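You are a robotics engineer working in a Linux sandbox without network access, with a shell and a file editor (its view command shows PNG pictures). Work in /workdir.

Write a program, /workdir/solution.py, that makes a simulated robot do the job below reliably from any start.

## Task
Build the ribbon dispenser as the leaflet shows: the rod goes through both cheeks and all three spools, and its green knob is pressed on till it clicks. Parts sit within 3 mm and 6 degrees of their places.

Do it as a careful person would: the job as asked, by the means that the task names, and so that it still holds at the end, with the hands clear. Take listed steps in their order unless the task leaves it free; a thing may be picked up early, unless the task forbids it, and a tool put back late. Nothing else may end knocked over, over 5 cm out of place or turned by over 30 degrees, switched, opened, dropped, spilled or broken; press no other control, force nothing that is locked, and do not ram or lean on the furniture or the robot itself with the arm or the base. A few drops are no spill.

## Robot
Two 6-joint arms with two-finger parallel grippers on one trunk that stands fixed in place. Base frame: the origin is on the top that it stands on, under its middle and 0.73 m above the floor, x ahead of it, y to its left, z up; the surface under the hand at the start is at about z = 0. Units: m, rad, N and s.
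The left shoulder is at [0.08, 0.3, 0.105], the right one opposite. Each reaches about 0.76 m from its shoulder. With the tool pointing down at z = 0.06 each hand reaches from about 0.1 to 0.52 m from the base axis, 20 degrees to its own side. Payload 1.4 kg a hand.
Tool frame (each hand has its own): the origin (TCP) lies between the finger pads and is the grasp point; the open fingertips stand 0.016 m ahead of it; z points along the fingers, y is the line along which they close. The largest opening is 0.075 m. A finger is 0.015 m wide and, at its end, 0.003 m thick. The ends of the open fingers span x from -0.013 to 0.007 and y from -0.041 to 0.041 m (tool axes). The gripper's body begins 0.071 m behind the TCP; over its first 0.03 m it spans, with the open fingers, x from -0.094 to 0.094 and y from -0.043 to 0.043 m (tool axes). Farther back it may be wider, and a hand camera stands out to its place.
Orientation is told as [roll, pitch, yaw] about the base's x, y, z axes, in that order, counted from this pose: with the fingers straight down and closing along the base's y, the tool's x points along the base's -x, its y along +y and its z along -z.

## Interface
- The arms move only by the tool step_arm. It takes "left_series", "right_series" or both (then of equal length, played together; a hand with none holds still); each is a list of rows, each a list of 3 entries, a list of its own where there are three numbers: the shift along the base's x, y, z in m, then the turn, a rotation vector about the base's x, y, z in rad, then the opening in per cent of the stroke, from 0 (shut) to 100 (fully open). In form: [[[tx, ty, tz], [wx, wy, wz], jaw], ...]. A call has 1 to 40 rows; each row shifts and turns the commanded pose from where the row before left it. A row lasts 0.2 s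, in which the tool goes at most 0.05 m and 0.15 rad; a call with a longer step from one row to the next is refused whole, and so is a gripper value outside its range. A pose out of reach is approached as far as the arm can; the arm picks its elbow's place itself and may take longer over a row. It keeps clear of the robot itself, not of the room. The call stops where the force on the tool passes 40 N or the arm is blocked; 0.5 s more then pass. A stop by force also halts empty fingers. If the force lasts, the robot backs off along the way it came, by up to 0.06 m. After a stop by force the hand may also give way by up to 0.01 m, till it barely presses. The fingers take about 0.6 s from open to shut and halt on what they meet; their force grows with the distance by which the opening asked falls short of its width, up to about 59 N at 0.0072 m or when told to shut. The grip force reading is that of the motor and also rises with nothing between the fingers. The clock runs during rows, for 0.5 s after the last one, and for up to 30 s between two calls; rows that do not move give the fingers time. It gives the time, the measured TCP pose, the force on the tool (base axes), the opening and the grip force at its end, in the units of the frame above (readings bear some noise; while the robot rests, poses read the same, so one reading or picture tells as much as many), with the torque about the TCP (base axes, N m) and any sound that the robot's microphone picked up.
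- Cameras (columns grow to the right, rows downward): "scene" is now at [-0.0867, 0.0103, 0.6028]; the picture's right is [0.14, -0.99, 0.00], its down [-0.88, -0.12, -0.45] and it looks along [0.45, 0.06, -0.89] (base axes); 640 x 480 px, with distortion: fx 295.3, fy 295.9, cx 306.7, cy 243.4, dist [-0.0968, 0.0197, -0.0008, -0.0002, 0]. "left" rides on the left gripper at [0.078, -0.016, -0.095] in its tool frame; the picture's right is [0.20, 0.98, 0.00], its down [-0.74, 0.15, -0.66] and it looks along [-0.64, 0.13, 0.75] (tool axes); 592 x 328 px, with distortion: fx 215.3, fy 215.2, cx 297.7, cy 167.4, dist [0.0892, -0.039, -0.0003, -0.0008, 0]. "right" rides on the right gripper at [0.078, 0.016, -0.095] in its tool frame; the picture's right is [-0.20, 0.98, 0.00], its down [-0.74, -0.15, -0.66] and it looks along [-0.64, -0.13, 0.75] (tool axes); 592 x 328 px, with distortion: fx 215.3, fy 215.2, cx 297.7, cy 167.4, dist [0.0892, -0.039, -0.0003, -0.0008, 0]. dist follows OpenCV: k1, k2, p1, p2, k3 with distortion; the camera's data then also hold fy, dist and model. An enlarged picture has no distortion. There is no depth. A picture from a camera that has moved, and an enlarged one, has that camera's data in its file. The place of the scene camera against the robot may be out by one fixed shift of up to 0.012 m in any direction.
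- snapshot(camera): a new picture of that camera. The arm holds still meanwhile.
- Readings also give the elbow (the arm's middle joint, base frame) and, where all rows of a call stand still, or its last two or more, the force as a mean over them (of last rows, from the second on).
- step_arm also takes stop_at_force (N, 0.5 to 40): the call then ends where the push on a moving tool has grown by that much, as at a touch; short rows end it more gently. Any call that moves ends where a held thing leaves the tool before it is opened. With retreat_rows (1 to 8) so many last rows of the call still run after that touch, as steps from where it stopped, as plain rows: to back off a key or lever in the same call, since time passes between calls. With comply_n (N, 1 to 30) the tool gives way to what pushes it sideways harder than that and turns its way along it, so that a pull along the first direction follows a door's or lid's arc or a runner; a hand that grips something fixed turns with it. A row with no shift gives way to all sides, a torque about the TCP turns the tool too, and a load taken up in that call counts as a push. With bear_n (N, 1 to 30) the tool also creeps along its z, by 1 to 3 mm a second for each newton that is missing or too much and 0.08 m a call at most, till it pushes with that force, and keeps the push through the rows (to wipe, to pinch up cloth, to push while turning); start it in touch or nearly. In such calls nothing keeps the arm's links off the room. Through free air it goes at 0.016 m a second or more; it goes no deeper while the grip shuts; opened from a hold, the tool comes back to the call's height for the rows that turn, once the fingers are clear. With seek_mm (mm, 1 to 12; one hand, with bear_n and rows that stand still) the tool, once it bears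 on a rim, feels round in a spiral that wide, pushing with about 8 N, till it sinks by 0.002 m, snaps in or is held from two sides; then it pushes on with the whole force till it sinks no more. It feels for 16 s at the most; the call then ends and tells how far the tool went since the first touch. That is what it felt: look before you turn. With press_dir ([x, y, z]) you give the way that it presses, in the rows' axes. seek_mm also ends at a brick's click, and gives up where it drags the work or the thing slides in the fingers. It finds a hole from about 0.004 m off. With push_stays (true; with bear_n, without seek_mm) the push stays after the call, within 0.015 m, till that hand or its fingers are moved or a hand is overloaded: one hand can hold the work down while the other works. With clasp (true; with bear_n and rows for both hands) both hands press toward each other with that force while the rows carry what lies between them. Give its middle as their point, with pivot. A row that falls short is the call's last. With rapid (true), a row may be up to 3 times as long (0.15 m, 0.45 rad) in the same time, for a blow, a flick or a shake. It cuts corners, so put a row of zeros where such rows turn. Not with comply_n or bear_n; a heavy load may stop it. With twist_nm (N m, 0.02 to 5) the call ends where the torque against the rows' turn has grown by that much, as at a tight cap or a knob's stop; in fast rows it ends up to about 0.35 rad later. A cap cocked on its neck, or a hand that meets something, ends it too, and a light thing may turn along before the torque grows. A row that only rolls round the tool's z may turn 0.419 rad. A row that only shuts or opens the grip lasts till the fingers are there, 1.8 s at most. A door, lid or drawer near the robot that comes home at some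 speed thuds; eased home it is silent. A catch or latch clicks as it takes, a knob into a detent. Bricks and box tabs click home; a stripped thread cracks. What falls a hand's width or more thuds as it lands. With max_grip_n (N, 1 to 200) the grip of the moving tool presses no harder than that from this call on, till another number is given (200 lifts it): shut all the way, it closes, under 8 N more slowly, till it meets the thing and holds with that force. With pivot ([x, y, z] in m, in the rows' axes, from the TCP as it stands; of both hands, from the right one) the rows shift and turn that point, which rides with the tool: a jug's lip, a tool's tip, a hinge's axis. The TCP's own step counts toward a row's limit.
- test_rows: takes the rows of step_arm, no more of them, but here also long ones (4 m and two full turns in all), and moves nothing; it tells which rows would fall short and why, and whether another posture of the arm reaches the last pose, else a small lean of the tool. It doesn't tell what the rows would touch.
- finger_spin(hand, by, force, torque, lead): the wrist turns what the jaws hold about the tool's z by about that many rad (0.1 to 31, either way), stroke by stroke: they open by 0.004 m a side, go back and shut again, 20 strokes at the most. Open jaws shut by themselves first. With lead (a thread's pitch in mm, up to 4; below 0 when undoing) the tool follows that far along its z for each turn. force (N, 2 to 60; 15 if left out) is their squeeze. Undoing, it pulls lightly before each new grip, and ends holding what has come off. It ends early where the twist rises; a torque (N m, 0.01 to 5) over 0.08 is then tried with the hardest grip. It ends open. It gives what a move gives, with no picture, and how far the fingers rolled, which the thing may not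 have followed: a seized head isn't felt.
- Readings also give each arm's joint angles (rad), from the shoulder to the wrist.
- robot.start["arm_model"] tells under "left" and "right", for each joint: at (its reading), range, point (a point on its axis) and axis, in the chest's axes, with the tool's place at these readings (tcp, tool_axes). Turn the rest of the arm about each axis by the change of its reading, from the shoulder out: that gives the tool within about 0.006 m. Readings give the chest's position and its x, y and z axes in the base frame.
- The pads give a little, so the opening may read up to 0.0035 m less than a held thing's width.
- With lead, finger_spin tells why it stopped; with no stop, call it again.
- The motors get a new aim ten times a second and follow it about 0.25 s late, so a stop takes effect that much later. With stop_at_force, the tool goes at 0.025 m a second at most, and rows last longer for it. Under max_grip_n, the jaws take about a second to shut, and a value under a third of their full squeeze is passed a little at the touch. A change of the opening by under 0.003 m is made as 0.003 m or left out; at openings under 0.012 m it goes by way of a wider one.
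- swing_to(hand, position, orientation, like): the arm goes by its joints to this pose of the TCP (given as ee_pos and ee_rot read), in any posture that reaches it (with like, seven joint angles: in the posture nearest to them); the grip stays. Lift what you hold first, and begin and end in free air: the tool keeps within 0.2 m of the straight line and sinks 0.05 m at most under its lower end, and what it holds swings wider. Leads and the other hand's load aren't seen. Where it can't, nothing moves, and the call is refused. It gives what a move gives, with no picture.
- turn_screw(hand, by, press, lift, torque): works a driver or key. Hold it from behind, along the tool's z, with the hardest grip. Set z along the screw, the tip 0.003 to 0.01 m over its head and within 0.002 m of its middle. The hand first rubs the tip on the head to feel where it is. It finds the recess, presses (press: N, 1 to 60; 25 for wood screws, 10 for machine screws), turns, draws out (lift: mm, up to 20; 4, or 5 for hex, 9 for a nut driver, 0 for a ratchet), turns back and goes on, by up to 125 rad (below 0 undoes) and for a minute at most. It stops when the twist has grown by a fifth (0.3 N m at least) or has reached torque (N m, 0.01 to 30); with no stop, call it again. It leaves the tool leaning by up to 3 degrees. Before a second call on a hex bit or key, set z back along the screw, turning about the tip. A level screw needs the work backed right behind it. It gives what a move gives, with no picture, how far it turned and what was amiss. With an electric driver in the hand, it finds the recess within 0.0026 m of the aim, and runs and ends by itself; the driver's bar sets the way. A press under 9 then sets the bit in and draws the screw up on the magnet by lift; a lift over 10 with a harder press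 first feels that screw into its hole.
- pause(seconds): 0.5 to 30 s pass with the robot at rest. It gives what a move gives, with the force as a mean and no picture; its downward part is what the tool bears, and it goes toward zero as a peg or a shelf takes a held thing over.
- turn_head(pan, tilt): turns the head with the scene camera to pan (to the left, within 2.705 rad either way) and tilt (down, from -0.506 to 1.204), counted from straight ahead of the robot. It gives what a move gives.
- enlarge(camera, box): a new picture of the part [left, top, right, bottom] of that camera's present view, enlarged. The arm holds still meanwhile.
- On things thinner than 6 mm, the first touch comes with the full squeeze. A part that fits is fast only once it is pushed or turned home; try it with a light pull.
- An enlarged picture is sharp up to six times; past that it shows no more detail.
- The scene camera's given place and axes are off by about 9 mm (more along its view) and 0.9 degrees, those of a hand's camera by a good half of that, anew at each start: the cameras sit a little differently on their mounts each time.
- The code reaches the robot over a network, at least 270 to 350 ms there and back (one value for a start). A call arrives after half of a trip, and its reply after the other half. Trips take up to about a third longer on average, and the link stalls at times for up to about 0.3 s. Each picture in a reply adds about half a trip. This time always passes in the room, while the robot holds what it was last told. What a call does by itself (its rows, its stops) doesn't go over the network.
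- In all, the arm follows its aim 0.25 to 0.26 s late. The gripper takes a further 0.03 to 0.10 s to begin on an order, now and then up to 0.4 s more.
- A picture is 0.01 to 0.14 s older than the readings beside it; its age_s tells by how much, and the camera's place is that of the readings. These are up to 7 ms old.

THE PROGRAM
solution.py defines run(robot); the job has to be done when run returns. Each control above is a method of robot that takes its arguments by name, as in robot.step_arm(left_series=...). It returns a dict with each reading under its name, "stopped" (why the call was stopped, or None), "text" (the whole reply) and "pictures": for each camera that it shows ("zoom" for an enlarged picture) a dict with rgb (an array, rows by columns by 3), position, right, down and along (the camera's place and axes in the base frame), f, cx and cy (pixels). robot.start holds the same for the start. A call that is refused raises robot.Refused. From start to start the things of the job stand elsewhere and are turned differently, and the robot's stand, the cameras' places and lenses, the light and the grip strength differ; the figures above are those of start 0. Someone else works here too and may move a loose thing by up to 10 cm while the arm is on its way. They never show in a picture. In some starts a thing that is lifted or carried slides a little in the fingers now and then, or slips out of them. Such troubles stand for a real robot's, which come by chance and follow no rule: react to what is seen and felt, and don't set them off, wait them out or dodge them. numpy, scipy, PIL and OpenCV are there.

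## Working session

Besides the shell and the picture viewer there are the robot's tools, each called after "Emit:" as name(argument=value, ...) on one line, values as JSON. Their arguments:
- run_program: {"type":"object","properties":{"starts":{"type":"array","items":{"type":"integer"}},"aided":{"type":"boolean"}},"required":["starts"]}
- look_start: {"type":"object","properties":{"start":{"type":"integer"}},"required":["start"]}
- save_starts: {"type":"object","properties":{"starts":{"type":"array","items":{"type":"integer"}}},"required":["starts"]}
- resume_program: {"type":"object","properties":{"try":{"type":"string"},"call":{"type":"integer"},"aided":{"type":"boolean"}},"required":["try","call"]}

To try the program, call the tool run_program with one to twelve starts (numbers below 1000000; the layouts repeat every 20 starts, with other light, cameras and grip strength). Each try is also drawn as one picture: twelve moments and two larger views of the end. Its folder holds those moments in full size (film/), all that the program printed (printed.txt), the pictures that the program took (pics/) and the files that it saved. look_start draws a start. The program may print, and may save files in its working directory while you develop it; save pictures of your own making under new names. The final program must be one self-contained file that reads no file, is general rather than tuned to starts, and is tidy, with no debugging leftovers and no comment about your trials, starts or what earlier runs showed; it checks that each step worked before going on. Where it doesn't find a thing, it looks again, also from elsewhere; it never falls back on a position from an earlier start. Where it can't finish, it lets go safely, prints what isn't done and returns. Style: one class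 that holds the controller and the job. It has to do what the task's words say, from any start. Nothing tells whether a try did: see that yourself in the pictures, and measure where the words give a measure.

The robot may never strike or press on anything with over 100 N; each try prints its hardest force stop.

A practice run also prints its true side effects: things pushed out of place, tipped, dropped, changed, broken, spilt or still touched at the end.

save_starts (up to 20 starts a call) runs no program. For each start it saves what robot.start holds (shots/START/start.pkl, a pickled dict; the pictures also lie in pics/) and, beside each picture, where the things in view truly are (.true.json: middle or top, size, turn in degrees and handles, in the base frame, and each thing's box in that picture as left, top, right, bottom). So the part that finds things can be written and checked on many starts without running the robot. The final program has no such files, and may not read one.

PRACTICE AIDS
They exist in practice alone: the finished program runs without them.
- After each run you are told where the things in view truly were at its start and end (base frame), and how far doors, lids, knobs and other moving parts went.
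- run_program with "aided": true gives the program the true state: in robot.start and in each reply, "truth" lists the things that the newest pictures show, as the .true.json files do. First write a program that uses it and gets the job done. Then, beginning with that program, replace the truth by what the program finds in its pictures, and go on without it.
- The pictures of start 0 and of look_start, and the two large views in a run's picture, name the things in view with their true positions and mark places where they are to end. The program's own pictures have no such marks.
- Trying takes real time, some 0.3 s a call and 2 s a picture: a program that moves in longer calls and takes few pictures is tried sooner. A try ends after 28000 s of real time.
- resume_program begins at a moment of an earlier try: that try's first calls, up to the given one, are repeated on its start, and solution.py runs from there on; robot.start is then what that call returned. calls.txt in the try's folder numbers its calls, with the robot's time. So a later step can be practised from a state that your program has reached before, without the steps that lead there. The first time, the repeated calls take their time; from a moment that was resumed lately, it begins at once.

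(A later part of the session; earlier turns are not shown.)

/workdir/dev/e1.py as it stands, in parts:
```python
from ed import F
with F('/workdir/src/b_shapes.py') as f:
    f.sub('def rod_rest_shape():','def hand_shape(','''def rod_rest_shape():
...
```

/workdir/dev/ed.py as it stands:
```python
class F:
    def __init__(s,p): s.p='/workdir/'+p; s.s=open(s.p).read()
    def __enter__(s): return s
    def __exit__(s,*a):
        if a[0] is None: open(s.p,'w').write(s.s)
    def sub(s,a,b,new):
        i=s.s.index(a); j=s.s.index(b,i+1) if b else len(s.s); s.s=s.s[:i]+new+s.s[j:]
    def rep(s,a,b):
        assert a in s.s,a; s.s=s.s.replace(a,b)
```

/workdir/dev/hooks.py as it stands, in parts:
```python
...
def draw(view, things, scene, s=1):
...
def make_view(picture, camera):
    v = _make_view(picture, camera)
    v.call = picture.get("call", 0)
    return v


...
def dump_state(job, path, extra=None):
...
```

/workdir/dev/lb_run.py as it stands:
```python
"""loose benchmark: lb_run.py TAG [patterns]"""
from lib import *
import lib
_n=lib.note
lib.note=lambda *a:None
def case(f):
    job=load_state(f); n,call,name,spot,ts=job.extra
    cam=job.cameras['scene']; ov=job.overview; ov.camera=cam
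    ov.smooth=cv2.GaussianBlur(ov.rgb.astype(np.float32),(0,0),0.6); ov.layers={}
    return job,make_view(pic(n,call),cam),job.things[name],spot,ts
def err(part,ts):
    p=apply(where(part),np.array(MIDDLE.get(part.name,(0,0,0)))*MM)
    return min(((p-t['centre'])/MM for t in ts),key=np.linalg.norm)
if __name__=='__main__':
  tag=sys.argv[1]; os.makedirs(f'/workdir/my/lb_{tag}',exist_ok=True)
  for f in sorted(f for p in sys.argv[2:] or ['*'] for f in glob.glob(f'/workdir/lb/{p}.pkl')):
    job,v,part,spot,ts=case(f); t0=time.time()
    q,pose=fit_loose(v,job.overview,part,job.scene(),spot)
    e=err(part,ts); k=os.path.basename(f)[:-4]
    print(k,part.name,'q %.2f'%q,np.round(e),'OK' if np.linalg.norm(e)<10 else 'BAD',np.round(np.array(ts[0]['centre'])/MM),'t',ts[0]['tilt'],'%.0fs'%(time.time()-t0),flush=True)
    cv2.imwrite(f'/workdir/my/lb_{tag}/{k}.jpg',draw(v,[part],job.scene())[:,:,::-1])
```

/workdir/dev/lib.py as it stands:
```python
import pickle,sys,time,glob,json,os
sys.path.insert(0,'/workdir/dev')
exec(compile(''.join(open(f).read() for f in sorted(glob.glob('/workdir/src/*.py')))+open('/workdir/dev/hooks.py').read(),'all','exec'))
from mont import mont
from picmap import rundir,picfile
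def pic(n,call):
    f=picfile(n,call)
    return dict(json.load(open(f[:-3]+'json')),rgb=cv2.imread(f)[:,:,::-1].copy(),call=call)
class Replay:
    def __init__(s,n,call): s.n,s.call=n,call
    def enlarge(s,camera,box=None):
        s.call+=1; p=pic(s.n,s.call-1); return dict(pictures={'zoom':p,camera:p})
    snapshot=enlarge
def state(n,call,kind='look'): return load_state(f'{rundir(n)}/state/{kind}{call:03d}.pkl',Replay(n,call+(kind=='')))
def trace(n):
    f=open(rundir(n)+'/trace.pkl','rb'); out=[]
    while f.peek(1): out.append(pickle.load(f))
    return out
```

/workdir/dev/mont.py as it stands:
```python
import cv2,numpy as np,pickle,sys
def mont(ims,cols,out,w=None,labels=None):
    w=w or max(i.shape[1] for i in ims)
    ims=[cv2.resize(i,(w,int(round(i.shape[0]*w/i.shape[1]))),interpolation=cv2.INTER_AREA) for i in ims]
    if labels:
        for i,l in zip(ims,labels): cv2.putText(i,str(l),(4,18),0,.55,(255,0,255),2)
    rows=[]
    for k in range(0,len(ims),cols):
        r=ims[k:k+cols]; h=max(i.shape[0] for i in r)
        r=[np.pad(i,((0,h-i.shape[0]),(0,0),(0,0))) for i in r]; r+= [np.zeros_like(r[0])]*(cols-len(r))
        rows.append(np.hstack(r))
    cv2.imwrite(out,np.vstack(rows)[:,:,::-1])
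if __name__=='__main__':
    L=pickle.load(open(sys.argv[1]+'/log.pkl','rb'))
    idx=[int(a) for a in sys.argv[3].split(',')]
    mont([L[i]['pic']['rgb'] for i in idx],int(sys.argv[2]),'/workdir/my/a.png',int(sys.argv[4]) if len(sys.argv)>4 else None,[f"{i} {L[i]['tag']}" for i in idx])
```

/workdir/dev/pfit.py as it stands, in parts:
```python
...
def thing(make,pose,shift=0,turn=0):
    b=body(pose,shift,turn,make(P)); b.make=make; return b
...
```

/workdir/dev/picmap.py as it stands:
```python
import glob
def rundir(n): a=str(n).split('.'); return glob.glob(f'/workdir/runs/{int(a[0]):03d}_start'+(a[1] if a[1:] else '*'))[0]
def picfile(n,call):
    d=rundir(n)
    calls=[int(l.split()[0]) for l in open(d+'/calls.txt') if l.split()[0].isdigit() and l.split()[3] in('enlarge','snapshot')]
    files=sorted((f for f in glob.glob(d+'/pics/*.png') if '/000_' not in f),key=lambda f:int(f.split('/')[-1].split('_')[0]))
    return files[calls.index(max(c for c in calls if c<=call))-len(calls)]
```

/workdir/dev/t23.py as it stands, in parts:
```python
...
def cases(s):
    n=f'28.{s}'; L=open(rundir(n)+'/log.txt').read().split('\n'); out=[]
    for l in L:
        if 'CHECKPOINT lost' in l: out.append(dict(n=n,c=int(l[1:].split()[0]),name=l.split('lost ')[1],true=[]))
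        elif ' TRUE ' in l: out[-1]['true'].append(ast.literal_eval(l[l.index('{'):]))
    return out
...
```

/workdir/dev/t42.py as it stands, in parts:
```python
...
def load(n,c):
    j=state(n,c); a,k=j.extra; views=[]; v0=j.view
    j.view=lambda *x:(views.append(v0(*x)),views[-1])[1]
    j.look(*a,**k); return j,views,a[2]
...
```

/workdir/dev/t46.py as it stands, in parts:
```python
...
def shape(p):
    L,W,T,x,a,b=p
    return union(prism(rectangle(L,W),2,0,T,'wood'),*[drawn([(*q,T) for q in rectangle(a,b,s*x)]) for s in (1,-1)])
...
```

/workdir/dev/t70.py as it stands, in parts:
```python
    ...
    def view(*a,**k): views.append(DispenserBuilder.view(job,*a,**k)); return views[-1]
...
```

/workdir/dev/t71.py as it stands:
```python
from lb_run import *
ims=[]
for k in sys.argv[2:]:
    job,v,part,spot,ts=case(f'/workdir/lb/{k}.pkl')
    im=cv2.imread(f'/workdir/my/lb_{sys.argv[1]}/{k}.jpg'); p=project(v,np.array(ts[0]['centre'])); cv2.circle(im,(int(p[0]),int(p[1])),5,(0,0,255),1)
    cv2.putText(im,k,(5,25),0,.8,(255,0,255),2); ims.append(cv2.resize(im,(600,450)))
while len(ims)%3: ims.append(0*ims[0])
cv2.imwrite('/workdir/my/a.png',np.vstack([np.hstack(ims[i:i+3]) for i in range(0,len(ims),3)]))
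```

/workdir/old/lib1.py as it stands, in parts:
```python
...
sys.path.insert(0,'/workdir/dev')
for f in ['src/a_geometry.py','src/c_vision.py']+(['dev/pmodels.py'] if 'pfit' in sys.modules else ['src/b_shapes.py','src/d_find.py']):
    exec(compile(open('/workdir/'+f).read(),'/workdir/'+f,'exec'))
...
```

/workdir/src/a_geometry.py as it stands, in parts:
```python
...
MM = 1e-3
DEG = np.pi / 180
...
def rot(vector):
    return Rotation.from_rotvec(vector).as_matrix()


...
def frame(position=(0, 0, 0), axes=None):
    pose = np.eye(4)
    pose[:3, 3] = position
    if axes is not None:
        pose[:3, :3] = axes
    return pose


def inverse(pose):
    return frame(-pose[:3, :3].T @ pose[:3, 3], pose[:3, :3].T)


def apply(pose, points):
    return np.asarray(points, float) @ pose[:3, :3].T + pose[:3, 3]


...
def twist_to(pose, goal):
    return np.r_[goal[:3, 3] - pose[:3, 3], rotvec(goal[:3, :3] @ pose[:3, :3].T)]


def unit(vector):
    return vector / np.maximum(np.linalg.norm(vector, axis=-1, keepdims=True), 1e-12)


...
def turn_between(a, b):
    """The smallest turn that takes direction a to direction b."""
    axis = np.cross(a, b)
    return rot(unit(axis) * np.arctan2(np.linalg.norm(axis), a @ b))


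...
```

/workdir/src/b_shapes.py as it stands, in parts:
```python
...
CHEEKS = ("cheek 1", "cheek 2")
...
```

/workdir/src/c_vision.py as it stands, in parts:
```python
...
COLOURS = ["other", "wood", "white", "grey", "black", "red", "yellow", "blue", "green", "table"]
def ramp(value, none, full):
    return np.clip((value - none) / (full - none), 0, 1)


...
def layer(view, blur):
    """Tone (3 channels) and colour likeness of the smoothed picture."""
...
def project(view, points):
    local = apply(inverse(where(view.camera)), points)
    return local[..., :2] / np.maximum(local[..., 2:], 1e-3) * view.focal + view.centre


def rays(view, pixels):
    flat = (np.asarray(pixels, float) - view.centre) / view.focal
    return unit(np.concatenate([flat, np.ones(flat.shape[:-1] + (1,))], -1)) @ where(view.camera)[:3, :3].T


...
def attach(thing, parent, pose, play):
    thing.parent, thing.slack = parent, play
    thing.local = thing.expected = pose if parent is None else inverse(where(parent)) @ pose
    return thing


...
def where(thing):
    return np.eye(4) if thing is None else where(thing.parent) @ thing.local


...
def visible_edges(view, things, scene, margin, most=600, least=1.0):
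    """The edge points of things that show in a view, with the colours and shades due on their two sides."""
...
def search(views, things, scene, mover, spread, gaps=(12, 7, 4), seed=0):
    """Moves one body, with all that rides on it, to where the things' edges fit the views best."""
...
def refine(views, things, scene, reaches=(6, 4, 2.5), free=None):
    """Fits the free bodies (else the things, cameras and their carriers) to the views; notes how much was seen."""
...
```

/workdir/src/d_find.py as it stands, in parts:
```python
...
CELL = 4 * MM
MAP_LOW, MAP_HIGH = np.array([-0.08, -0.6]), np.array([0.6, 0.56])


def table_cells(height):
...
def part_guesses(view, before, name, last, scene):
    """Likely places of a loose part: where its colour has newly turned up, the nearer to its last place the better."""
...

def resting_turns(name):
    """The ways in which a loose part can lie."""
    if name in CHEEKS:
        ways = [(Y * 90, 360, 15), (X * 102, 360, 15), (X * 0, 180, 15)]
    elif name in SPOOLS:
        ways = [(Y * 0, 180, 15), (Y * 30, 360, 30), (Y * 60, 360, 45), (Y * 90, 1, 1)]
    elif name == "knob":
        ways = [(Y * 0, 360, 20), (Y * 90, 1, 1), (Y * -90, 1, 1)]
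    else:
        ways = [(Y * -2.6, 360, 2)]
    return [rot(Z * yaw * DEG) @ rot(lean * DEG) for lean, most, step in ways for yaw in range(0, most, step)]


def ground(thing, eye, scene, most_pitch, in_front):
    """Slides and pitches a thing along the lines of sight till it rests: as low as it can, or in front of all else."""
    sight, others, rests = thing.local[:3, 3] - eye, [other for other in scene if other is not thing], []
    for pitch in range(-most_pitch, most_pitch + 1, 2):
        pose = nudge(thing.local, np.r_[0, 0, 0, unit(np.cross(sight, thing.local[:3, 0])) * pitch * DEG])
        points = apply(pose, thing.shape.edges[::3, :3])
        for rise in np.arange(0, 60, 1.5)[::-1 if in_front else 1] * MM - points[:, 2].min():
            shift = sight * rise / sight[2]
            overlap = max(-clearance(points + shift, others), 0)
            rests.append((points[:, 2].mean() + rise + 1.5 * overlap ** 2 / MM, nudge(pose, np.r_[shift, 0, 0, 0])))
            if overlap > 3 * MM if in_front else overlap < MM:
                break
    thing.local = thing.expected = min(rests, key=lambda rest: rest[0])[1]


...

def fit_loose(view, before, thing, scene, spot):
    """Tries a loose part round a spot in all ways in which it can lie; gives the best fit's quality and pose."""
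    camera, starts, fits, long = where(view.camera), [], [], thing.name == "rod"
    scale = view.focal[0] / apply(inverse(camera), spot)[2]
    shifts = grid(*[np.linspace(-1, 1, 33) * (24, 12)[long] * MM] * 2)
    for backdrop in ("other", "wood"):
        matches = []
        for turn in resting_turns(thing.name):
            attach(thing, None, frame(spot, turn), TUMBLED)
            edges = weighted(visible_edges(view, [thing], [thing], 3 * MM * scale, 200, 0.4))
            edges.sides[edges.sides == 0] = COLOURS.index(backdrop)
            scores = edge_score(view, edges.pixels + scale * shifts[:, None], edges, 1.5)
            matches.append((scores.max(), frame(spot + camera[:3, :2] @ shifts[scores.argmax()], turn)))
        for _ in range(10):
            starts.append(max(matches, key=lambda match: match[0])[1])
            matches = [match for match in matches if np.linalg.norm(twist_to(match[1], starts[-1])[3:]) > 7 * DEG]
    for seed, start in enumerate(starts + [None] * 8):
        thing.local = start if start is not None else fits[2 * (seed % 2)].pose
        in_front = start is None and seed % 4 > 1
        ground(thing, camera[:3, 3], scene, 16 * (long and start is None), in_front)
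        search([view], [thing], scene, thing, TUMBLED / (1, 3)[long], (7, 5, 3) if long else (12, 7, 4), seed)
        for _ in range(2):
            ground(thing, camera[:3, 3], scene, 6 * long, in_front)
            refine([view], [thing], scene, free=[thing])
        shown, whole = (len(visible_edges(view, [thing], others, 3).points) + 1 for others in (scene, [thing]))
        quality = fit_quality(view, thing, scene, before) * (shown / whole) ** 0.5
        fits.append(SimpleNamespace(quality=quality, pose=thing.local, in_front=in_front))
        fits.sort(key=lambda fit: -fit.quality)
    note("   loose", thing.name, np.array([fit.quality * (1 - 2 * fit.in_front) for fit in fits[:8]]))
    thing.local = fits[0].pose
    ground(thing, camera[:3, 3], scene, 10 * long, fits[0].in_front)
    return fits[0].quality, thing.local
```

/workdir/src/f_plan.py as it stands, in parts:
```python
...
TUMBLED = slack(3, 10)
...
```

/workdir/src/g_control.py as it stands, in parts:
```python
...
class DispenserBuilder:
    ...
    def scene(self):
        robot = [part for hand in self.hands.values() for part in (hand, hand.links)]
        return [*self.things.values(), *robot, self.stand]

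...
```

View /workdir/my/a.png

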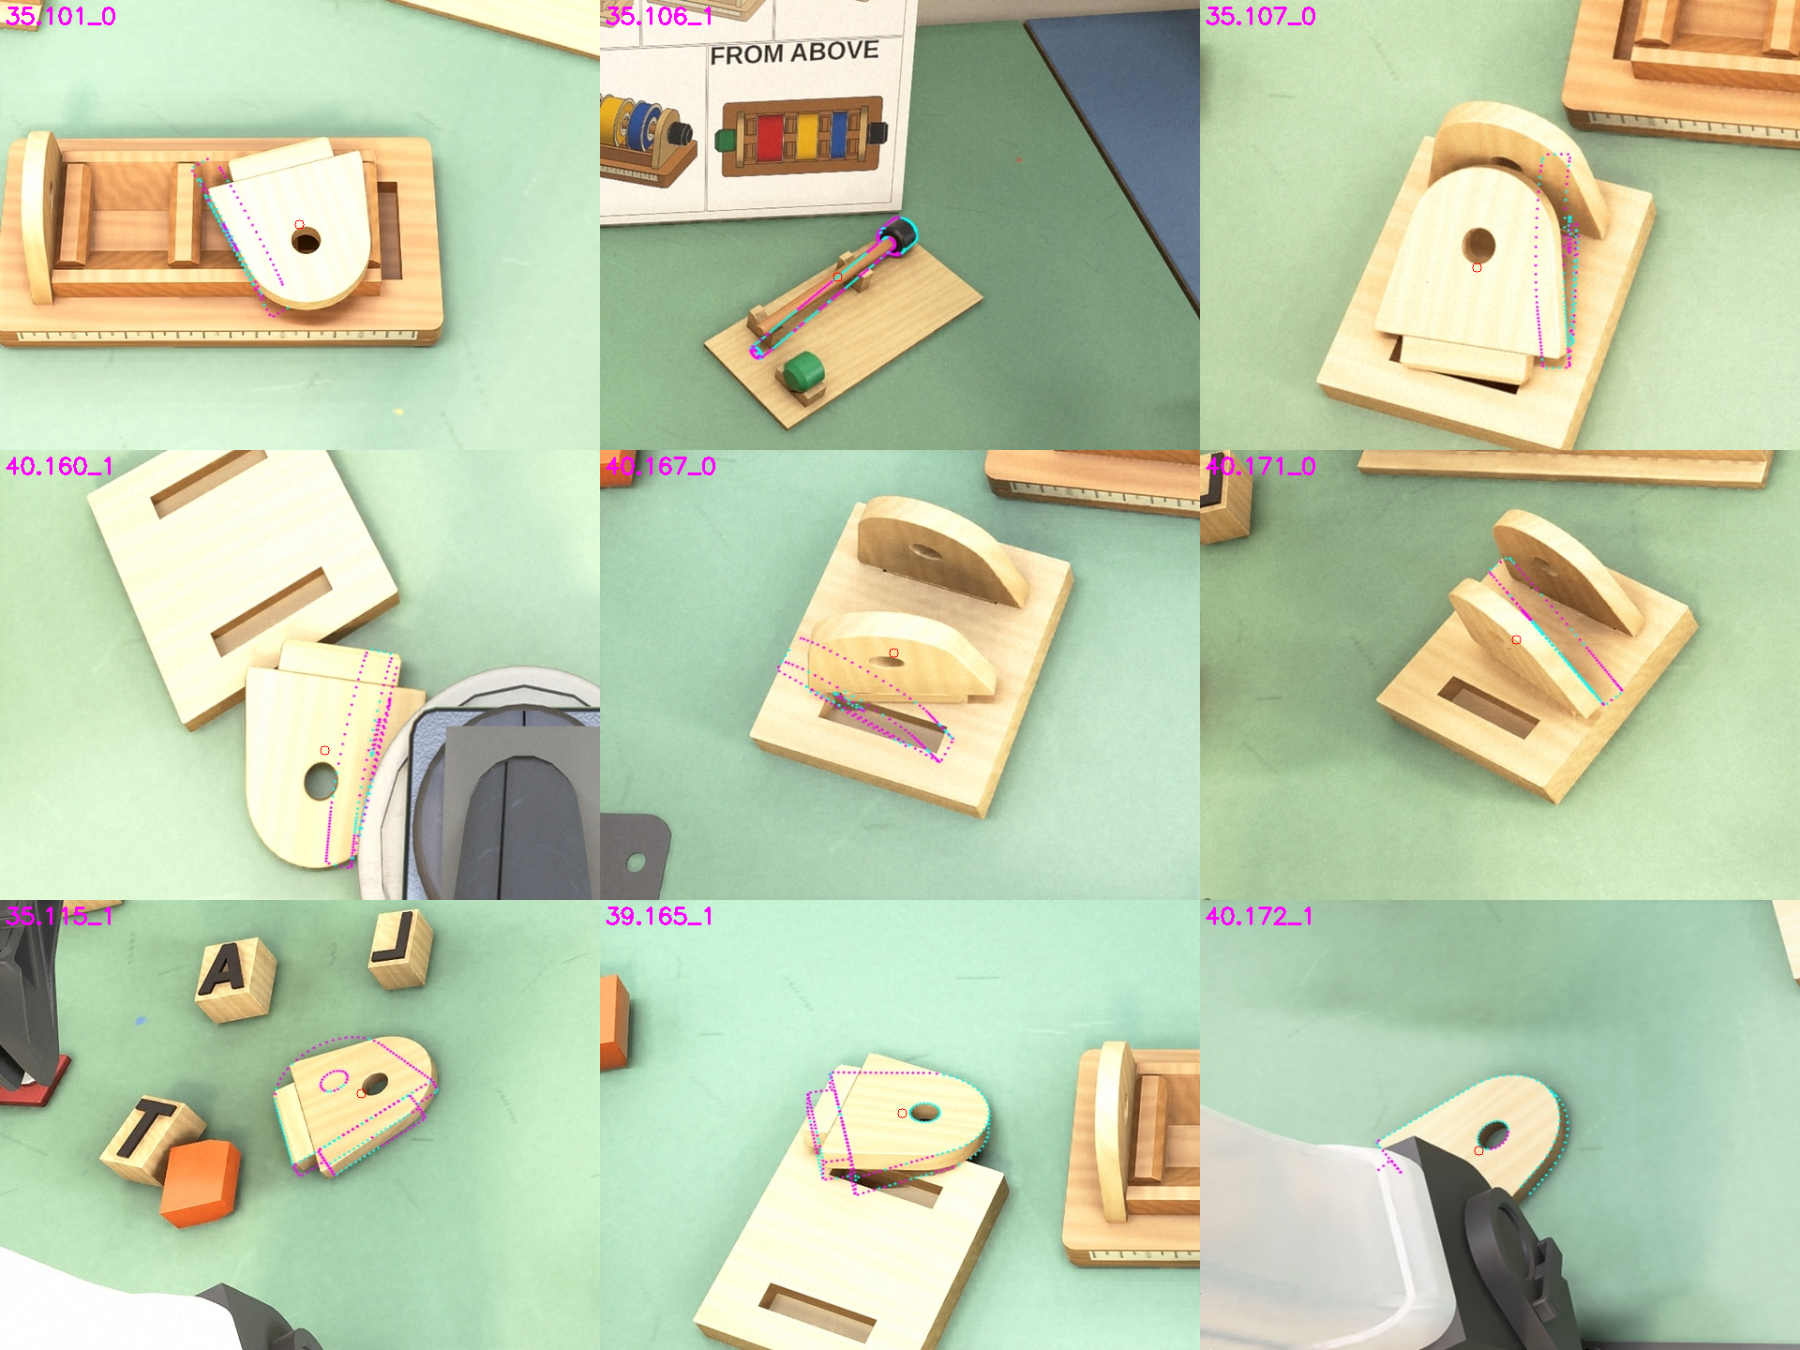

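```bash
cd /workdir/dev && sed -i "s#F('/workdir/src#F('src#" e1.py && python3 e1.py && cd .. && grep -h "left the tool\|leaves the tool" runs/0{35,36,42}*/log.txt | cut -c1-260 | head -12; cat dev/t23.py
```

```text
[47 84]   step 6  l [221.7   9.7  43.6] F[0.5 0.8 0.1] g0.4/0 STOP stopped in row 5 (left hand): the held thing left the tool; the commanded pose is now the measured one
[42 60]   step 32  r [218.  -16.8  68. ] F[1.1 1.5 1.2] g12.4/0 STOP stopped in row 9 (right hand): the held thing left the tool; the commanded pose is now the measured one
[255 335]   step 5  l [258.9 336.6  38.4] F[ 2.4 -0.6 -0.2] g24.6/0 STOP stopped in row 5 (left hand): the held thing left the tool; the commanded pose is now the measured one
[145 279]   step 15  l [373.1 112.6 136.8] F[-0.1  0.3 -0.8] g0.0/18 STOP stopped in row 5 (left hand): the held thing left the tool; the commanded pose is now the measured one
from lib import *
import ast
def cases(s):
    n=f'28.{s}'; L=open(rundir(n)+'/log.txt').read().split('\n'); out=[]
    for l in L:
        if 'CHECKPOINT lost' in l: out.append(dict(n=n,c=int(l[1:].split()[0]),name=l.split('lost ')[1],true=[]))
        elif ' TRUE ' in l: out[-1]['true'].append(ast.literal_eval(l[l.index('{'):]))
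    return out
if __name__=='__main__':
  only=sys.argv[2].split(',') if sys.argv[2:] else None
  for s in map(int,sys.argv[1].split(',')):
    cs=cases(s); job=state(cs[0]['n'],cs[0]['c'],''); cam=job.cameras['scene']; n=cs[0]['n']
    before=make_view(pic(n,8),cam)
    saved=pickle.load(open(f'/workdir/my/loose{s}.pkl','rb')) if os.path.exists(f'/workdir/my/loose{s}.pkl') else {}
    for k in cs:
        name=k['name']; part=job.things[name]; t0=time.time()
        over=make_view(pic(n,k['c']+1),cam)
        if only and name.split()[0] not in only:
            attach(part,None,saved[name],TUMBLED); before=over; continue
        attach(part,None,frame(-9*Z),TUMBLED)
        others=[apply(where(job.things[o]),[0,0,-.0085]) for o in CHEEKS if o!=name] if name in CHEEKS else [np.zeros(3)]
        i=int(np.argmax([np.linalg.norm(t['centre']-others[0]) for t in k['true']])); t=k['true'][i]
        view=make_view(pic(n,k['c']+3+i),cam)
        gs=part_guesses(over,before,name,state(n,k['c'],'').things[name].last,job.scene()); prev,before=before,over
        d=[abs(np.linalg.norm(g[:2]-t['centre'][:2])-(0.076 if name=='rod' else 0)) for g in gs]
        j=int(np.argmin(np.array(d)+0.02*np.arange(len(d)))) if gs else -1
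        spot=gs[j] if gs and d[j]<0.035 else (np.array(t['centre']) if name!='rod' else gs[0])
        q,part.local=fit_loose(view,prev,part,job.scene(),spot); part.expected=part.local; saved[name]=part.local
        p=apply(part.local,np.array(MIDDLE.get(name,(0,0,0)))*MM)
        print(s,name,'guess',j,np.round(np.array(d)[:j+1]*1e3),'q %.2f'%q,'err',(p-t['centre'])/MM,'axis z %.0f'%np.degrees(np.arcsin(part.local[2,0])),'true tilt',t['tilt'],'%.1fs'%(time.time()-t0),flush=True)
        cv2.imwrite(f'/workdir/my/loose_{s}_{name.replace(" ","")}.jpg',draw(view,[part],job.scene())[:,:,::-1])
    pickle.dump(saved,open(f'/workdir/my/loose{s}.pkl','wb'))grep: runs/036*/log.txt: No such file or directory
```

```bash
cd /workdir/dev && ls ../runs | sed 's/_.*//' | uniq -c | tr '\n' ' '; ls ../my/loose*.pkl; df -h /workdir | tail -1; cat > lb_make28.py <<'EOF'
from t23 import *
import lib
lib.note=lambda *a:None
for f in glob.glob('/workdir/my/loose*.pkl'):
    s=int(f[len('/workdir/my/loose'):-4]); saved=pickle.load(open(f,'rb'))
    cs=cases(s); job=state(cs[0]['n'],cs[0]['c'],''); cam=job.cameras['scene']; n=cs[0]['n']
    before=make_view(pic(n,8),cam)
    for k in cs:
        name=k['name']; part=job.things[name]
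        over=make_view(pic(n,k['c']+1),cam)
        attach(part,None,frame(-9*Z),TUMBLED)
        others=[apply(where(job.things[o]),[0,0,-.0085]) for o in CHEEKS if o!=name] if name in CHEEKS else [np.zeros(3)]
        i=int(np.argmax([np.linalg.norm(t['centre']-others[0]) for t in k['true']])); t=k['true'][i]
        gs=part_guesses(over,before,name,state(n,k['c'],'').things[name].last,job.scene()); job.overview,before=before,over
        d=[abs(np.linalg.norm(g[:2]-t['centre'][:2])-(0.076 if name=='rod' else 0)) for g in gs]
        j=int(np.argmin(np.array(d)+0.02*np.arange(len(d)))) if gs else -1
        spot=gs[j] if gs and d[j]<0.035 else (np.array(t['centre']) if name!='rod' else gs[0])
        job.stand.views=[]
        dump_state(job,f'/workdir/lb/{n}_{name.replace("cheek ","c")}.pkl',(n,k['c']+3+i,name,spot,[t]))
        attach(part,None,saved[name],TUMBLED)
EOF
python3 lb_make28.py; ls ../lb | wc -l
```

```text
      1 002       1 003       1 004       1 005       1 006       2 007       1 008       1 009       3 010       2 011       1 012       1 013       1 014       1 015       1 016       1 017       1 018       1 019       1 020       1 021       1 022       1 023       4 024       1 025       1 026      12 027       8 028       1 029       3 030      12 031      12 032       1 033      12 034      12 035      12 036       5 037      12 038       3 039      10 040       1 041      10 042 ../my/loose52.pkl
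../my/loose53.pkl
../my/loose54.pkl
../my/loose55.pkl
../my/loose56.pkl
../my/loose57.pkl
../my/loose58.pkl
../my/loose59.pkl
/dev/vda        252G   25G   57G  31% /
95
```

```bash
cd /workdir/dev && cat > e2.py <<'EOF'
from ed import F
with F('src/d_find.py') as f:
    f.sub('def resting_turns(name):','def ground(','''def facings(name):
    """The directions, in a part's own frame, from which it looks different."""
    if name in CHEEKS:
        steps = np.arange(110) + 0.5
        return rot(X * 2.39996 * steps[:, None]) @ rot(Z * np.arccos(steps / 110)[:, None]) @ X
    first, last, count = {"rod": (30, 150, 17), "knob": (0, 180, 16)}.get(name, (0, 90, 12))
    return rot(Z * np.linspace(first, last, count)[:, None] * DEG) @ X


def edge_maps(spots, normals, size):
    """For each of DIRECTIONS, a map of how near the next of these edge points with about that normal is."""
    maps = np.ones((len(DIRECTIONS), size[1], size[0]), np.uint8)
    which, points = np.nonzero(np.abs(DIRECTIONS @ normals.T) > 0.965)
    maps[which, spots[points, 1].astype(int), spots[points, 0].astype(int)] = 0
    return np.array([ramp(cv2.distanceTransform(image, cv2.DIST_L2, 3), 2.6, 0.4) for image in maps])


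def unexplained_edges(view, thing, scene, cell):
    """Maps of the picture's edges that border on the thing's colours, less those that other things account for."""
    others, size = [other for other in scene if other is not thing], (view.size / cell).astype(int) + 1
    tone, like = layer(view, 1.2)
    slopes = np.array([cv2.Sobel(tone * np.float32([1, 2, 1.5]), -1, *order, scale=125) for order in ((1, 0), (0, 1))])
    coloured = like[..., [COLOURS.index(part.colour) for part in thing.shape.solids]].max(-1)
    rows, columns = np.nonzero(cv2.Canny(*slopes.astype(np.int16), 12, 24, L2gradient=True) *
                               (cv2.dilate(coloured, np.ones((7, 7))) > 0.3))
    slopes = slopes[:, rows, columns]
    normals = unit(slopes[:, np.arange(len(rows)), np.square(slopes).sum(0).argmax(1)].T)
    found, known = edge_maps(np.c_[columns, rows] / cell, normals, size), visible_edges(view, others, others, 3, 2000)
    found *= 1 - 0.7 * edge_maps(known.pixels / cell, known.normal, size)
    clutter = np.array([cv2.GaussianBlur(image, (0, 0), 8) for image in found])
    return found - np.maximum(clutter + 0.1, 0.3)


def outline_matches(view, thing, scene, spot, count):
    """The poses round a spot in which a part's edges best match those of the picture, from all sides and turns."""
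    eye, long = where(view.camera)[:3, 3], thing.name == "rod"
    sight, scale = unit(spot - eye), view.focal[0] / apply(inverse(where(view.camera)), spot)[2]
    cell = scale * (0.8 if thing.name in ("rod", "knob") else 1.3) * MM
    maps = np.pad(unexplained_edges(view, thing, scene, cell), ((0, 0), (49, 49), (49, 49)))
    windows, matches = np.lib.stride_tricks.sliding_window_view(maps, (49, 49), (1, 2)), []
    for facing in facings(thing.name):
        attach(thing, None, frame(spot, turn_between(facing, -sight)), TUMBLED)
        edges = visible_edges(view, [thing], [thing], 3, 200)
        edges.weight = 1 / np.exp(-np.square((edges.pixels[:, None] - edges.pixels) / (2 * cell)).sum(-1)).sum(1)
        lines = rays(view, np.stack([edges.pixels, edges.pixels + edges.normal[:, ::-1] * [1, -1]]))
        for spin in rot(sight * np.arange(0, 360, 1 if long else 6)[:, None] * DEG):
            if long and abs(spin[2] @ thing.local[:3, 0]) > 0.5:
                continue
            pixels, onward = project(view, eye + lines @ spin.T)
            corner = np.clip((pixels / cell).astype(int) + 25, 0, np.array(windows.shape[2:0:-1]) - 1)
            which = np.abs((onward - pixels) @ DIRECTIONS.T).argmin(1)
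            scores = np.tensordot(np.float32(edges.weight), windows[which, corner[:, 1], corner[:, 0]], 1)
            matches.append((scores.max(), np.unravel_index(scores.argmax(), scores.shape), spin @ thing.local[:3, :3]))
    poses = []
    for _, (row, column), axes in sorted(matches, key=lambda match: -match[0]):
        way = rays(view, project(view, spot) + cell * np.array([column - 24, row - 24]))
        pose = frame(eye + way * np.linalg.norm(spot - eye), turn_between(sight, way) @ axes)
        if all(np.linalg.norm(twist_to(pose, other) * np.repeat([20, 1], 3)) > (0.12 if long else 0.4) for other in poses):
            poses.append(pose)
        if len(poses) == count:
            break
    return poses


''')
    f.rep('''MAP_LOW, MAP_HIGH = np.array([-0.08, -0.6]), np.array([0.6, 0.56])
''','''MAP_LOW, MAP_HIGH = np.array([-0.08, -0.6]), np.array([0.6, 0.56])
DIRECTIONS = (rot(Z * np.arange(0, 180, 15)[:, None] * DEG) @ X)[:, :2]
''')
    f.sub('def fit_loose(','        shown, whole','''def fit_loose(view, before, thing, scene, spot):
    """Tries a loose part round a spot in all ways in which it can lie; gives the best fit's quality and pose."""
    camera, fits, long = where(view.camera), [], thing.name == "rod"
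    for seed, start in enumerate(outline_matches(view, thing, scene, spot, 12) + [None] * 8):
        thing.local = start if start is not None else fits[2 * (seed % 2)].pose
        in_front = start is None and seed % 4 > 1
        ground(thing, camera[:3, 3], scene, 16 * (long and start is None), in_front)
        if start is None:
            search([view], [thing], scene, thing, TUMBLED / (2, 3)[long], (7, 5, 3), seed)
        else:
            refine([view], [thing], scene, (8, 6), [thing])
        for _ in range(2):
            ground(thing, camera[:3, 3], scene, 6 * long, in_front)
            refine([view], [thing], scene, free=[thing])
''')
EOF
python3 e2.py; cat > t72.py <<'EOF'
from lb_run import *
ims=[]
for k in sys.argv[1:]:
    job,v,part,spot,ts=case(f'/workdir/lb/{k}.pkl'); t0=time.time()
    ps=outline_matches(v,part,job.scene(),spot,12); print(k,'%.1fs'%(time.time()-t0))
    part.local=ps[0]; im=draw(v,[part],[part])
    ims.append(im)
mont(ims,3,'/workdir/my/a.png',600,sys.argv[1:])
EOF
python3 t72.py 35.101_0 35.106_1 35.107_0 40.160_1 40.167_0 40.171_0 35.115_1 39.165_1 40.172_1
```

```text
35.101_0 1.0s
35.106_1 0.6s
35.107_0 1.0s
40.160_1 1.0s
40.167_0 1.0s
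40.171_0 1.0s
35.115_1 1.0s
39.165_1 1.0s
40.172_1 1.0s
```

View /workdir/my/a.png

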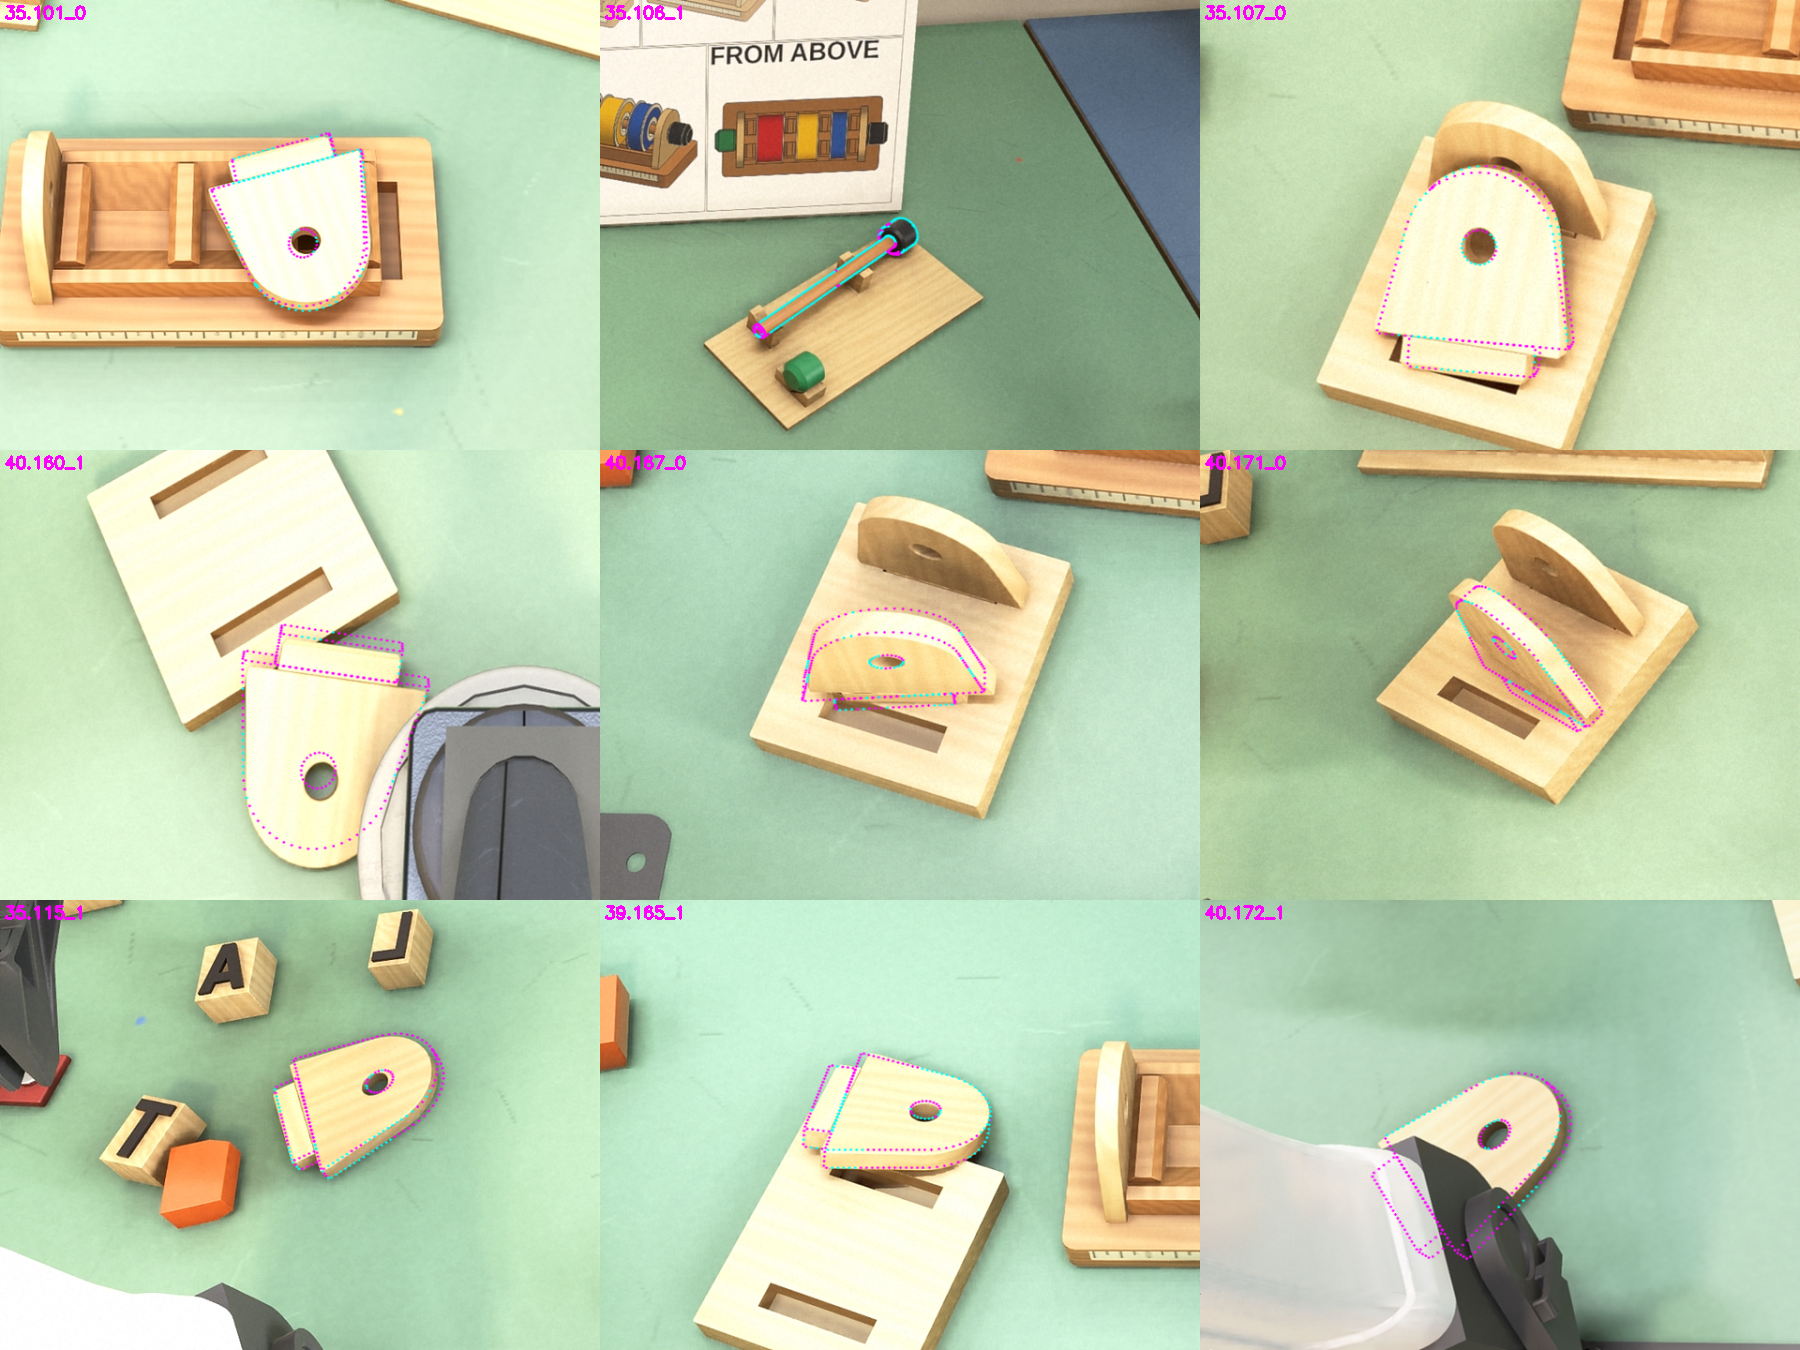

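```bash
cd /workdir/dev && cat > e3.py <<'EOF'
from ed import F
with F('src/d_find.py') as f:
    f.rep('''    cell = scale * (0.8 if thing.name in ("rod", "knob") else 1.3) * MM
    maps = np.pad(unexplained_edges(view, thing, scene, cell), ((0, 0), (49, 49), (49, 49)))
    windows, matches = np.lib.stride_tricks.sliding_window_view(maps, (49, 49), (1, 2)), []
''','''    cell, span = scale * (0.8 if thing.name in ("rod", "knob") else 1.3) * MM, 64
    maps = np.pad(unexplained_edges(view, thing, scene, cell), ((0, 0), (span, span), (span, span)))
    windows, matches = np.lib.stride_tricks.sliding_window_view(maps, (span, span), (1, 2)), []
''')
    f.rep('(pixels / cell).astype(int) + 25,','(pixels / cell).astype(int) + span // 2,')
    f.rep('cell * np.array([column - 24, row - 24]))','cell * (np.array([column, row]) - span // 2))')
EOF
python3 e3.py; export OMP_NUM_THREADS=1; (timeout 560 python3 lb_run.py n1 '28.*' > ../my/lb_n1a.txt 2>&1 &) ; timeout 560 python3 lb_run.py n1 '3*' '4*' > ../my/lb_n1b.txt 2>&1; cut -c1-50 ../my/lb_n1b.txt | paste - - | expand -t 52
```

```text
35.100_1 knob q 0.85 [-2. -0.  0.] OK [291.  50.    35.100_2 rod q 0.41 [  9.  -6. -25.] BAD [205. -48
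35.100_3 rod q 0.40 [ 15.  -9. -29.] BAD [312. -86  35.100_4 rod q 0.48 [ 11.  -5. -27.] BAD [216.   5
35.100_5 rod q 0.41 [ 17.  -6. -32.] BAD [216.   6  35.100_6 rod q 0.31 [ 14.  -7. -40.] BAD [218.   6
35.101_0 cheek 2 q 0.77 [-1. -0.  1.] OK [214. -15  35.103_1 knob q 0.74 [-1.  0.  0.] OK [383. 225.  
35.105_1 knob q 0.86 [-1. -0.  0.] OK [317. -39.    35.106_1 rod q 0.64 [-1.  3. -2.] OK [ 427. -200. 
35.107_0 cheek 1 q 0.63 [-6. -4. 14.] BAD [145. 12  35.109_1 rod q 0.83 [-2.  0.  1.] OK [ 368. -126. 
35.110_0 cheek 1 q 0.86 [-2.  0.  1.] OK [165. 142  35.113_0 cheek 2 q 0.77 [-1.  1. -0.] OK [268.  79
35.115_0 cheek 2 q 0.89 [-2. -0.  0.] OK [279. 317  35.115_1 cheek 2 q 0.72 [-2. -0.  1.] OK [252. 351
35.119_1 knob q 0.58 [-1.  0.  0.] OK [271.  21.    39.161_0 cheek 1 q 0.74 [-1. -1.  1.] OK [295. 114
39.161_4 cheek 2 q 0.92 [-2.  0.  1.] OK [195. 296  39.165_1 cheek 2 q 0.81 [-2. -1. -0.] OK [234. 158
39.169_0 cheek 1 q 0.75 [-2. -0.  1.] OK [230. 135  39.169_1 cheek 2 q 0.88 [-2. -0.  2.] OK [163. 146
40.160_0 cheek 1 q 0.68 [-2.  0. -0.] OK [226. 125  40.160_1 cheek 2 q 0.66 [-2. -1.  9.] OK [30. 65. 
40.162_0 cheek 1 q 0.82 [-2.  0.  2.] OK [ 50. 117  40.163_0 cheek 1 q 0.66 [-1. -0.  1.] OK [192. 169
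40.163_1 cheek 2 q 0.73 [-2. -0.  0.] OK [182. 217  40.163_2 cheek 2 q 0.81 [-1. -0. -0.] OK [177. 231
40.164_0 cheek 1 q 0.64 [-1.  0. -0.] OK [252. 156  40.166_0 cheek 1 q 0.81 [-1.  0. -0.] OK [255. 177
40.166_1 cheek 2 q 0.90 [-2.  0.  1.] OK [152. 143  40.167_0 cheek 1 q 0.72 [-2.  1. -0.] OK [132. 127
40.168_0 cheek 1 q 0.76 [-1. -0. -0.] OK [223. 121  40.168_1 cheek 2 q 0.93 [-3.  1. 12.] BAD [ 91. -2
40.170_0 cheek 1 q 0.82 [-0. -0. -0.] OK [229. 148  40.170_1 cheek 2 q 0.72 [-1. -0.  1.] OK [273. 156
40.171_0 cheek 1 q 0.63 [-12. -10.   5.] BAD [250.  40.171_1 cheek 2 q 0.83 [-2. -1.  1.] OK [330. 226
40.172_1 cheek 2 q 0.52 [-1. -0.  0.] OK [161. 351  
```

```bash
cd /workdir/dev && export OMP_NUM_THREADS=1; wc -l ../my/lb_n1a.txt; (timeout 500 python3 lb_run.py n1 '28.5[67]*' > ../my/lb_n1c.txt 2>&1 &) ; timeout 500 python3 lb_run.py n1 '28.5[89]*' > ../my/lb_n1d.txt 2>&1; sleep 15; cat ../my/lb_n1[acd].txt | sort -u -k1,1 | sed -E 's/(OK|BAD) \[[^]]*\]/\1/; s/ (cheek .|red|yellow|blue|rod|knob) q//' | paste - - | expand -t 52; python3 t71.py n1 35.107_0 40.168_1 40.171_0
```

```text
56 ../my/lb_n1a.txt
28.52_blue 0.69 [-0. -0.  0.] OK t 33 5s            28.52_c1 0.87 [-2. -1.  0.] OK t 90 4s
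28.52_c2 0.58 [-2. -1.  0.] OK t 90 3s              28.52_knob 0.75 [-1. -0.  0.] OK t 90 3s
28.52_red 0.70 [-1. -0.  0.] OK t 90 5s             28.52_rod 0.82 [-1.  0.  0.] OK t 93 23s
28.52_yellow 0.64 [ 0.  0. -2.] OK t 136 7s         28.53_blue 0.83 [-1.  0.  0.] OK t 180 4s
28.53_c1 0.69 [-2. -0.  0.] OK t 90 4s              28.53_c2 0.63 [-1.  0.  1.] OK t 43 6s
28.53_knob 0.73 [-2.  1.  0.] OK t 90 3s            28.53_red 0.87 [-1. -0.  0.] OK t 90 5s
28.53_rod 0.61 [-1.  0. -0.] OK t 93 30s            28.53_yellow 0.80 [-1.  0.  0.] OK t 32 7s
28.54_blue 0.78 [-1.  0. -0.] OK t 90 6s            28.54_c1 0.72 [-5. -4. 11.] BAD t 0 5s
28.54_c2 0.78 [-2. -1.  1.] OK t 90 5s              28.54_knob 0.86 [-1. -0.  0.] OK t 180 3s
28.54_red 0.66 [-1.  0. -0.] OK t 90 6s             28.54_rod 0.70 [-1.  1.  1.] OK t 90 27s
28.54_yellow 0.64 [-2.  0. -0.] OK t 90 5s          28.55_blue 0.77 [-1. -0. -0.] OK t 98 5s
28.55_c1 0.51 [-14. -12.  15.] BAD t 0 5s           28.55_c2 0.74 [-1. -1.  1.] OK t 103 4s
28.55_knob 0.79 [-1.  0. -0.] OK t 90 4s            28.55_red 0.59 [-1.  0.  0.] OK t 90 6s
28.55_rod 0.72 [-0. -0. -1.] OK t 93 30s            28.55_yellow 0.66 [-1. -1. -0.] OK t 90 6s
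28.56_blue 0.95 [-2. -1. -0.] OK t 90 7s            28.56_c1 0.68 [-1.  0.  0.] OK t 103 5s
28.56_c2 0.68 [-2. -1.  0.] OK t 90 5s              28.56_knob 0.80 [-1.  0. -1.] OK t 90 3s
28.56_red 0.79 [-2. -1.  0.] OK t 90 5s             28.56_rod 0.63 [-1. -0. -1.] OK t 93 26s
28.56_yellow 0.55 [-2. -0. -0.] OK t 90 5s          28.57_blue 0.81 [-2.  0.  0.] OK t 86 5s
28.57_c1 0.86 [-2.  0.  0.] OK t 90 5s              28.57_c2 0.60 [-6. -4. 10.] BAD t 0 5s
28.57_knob 0.71 [-2. -0. -0.] OK t 90 3s            28.57_red 0.56 [-1. -0. -0.] OK t 90 5s
28.57_rod 0.63 [-1. -0. -1.] OK t 90 26s            28.57_yellow 0.64 [-2.  0. -0.] OK t 90 5s
28.58_blue 0.62 [-1. -0. -2.] OK t 90 6s            28.58_c1 0.77 [-2. -1.  0.] OK t 90 6s
28.58_c2 0.79 [-1. -0. -0.] OK t 0 5s               28.58_knob 0.72 [-1. -0.  0.] OK t 180 3s
28.58_red 0.82 [-2. -1.  0.] OK t 90 5s             28.58_rod 0.57 [-1. -1.  3.] OK t 93 25s
28.58_yellow 0.54 [-1.  0. -2.] OK t 90 6s          28.59_blue 0.77 [-2. -1. -0.] OK t 90 7s
28.59_c1 0.81 [-2.  0.  1.] OK t 103 5s             28.59_c2 0.65 [-39.  -3.  11.] BAD t 90 6s
28.59_knob 0.81 [-1. -0.  0.] OK t 0 3s             28.59_red 0.75 [-0. -0. -1.] OK t 90 6s
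28.59_rod 0.66 [-1. -0.  0.] OK t 93 26s            28.59_yellow 0.55 [-1.  0. -1.] OK t 90 6s
```

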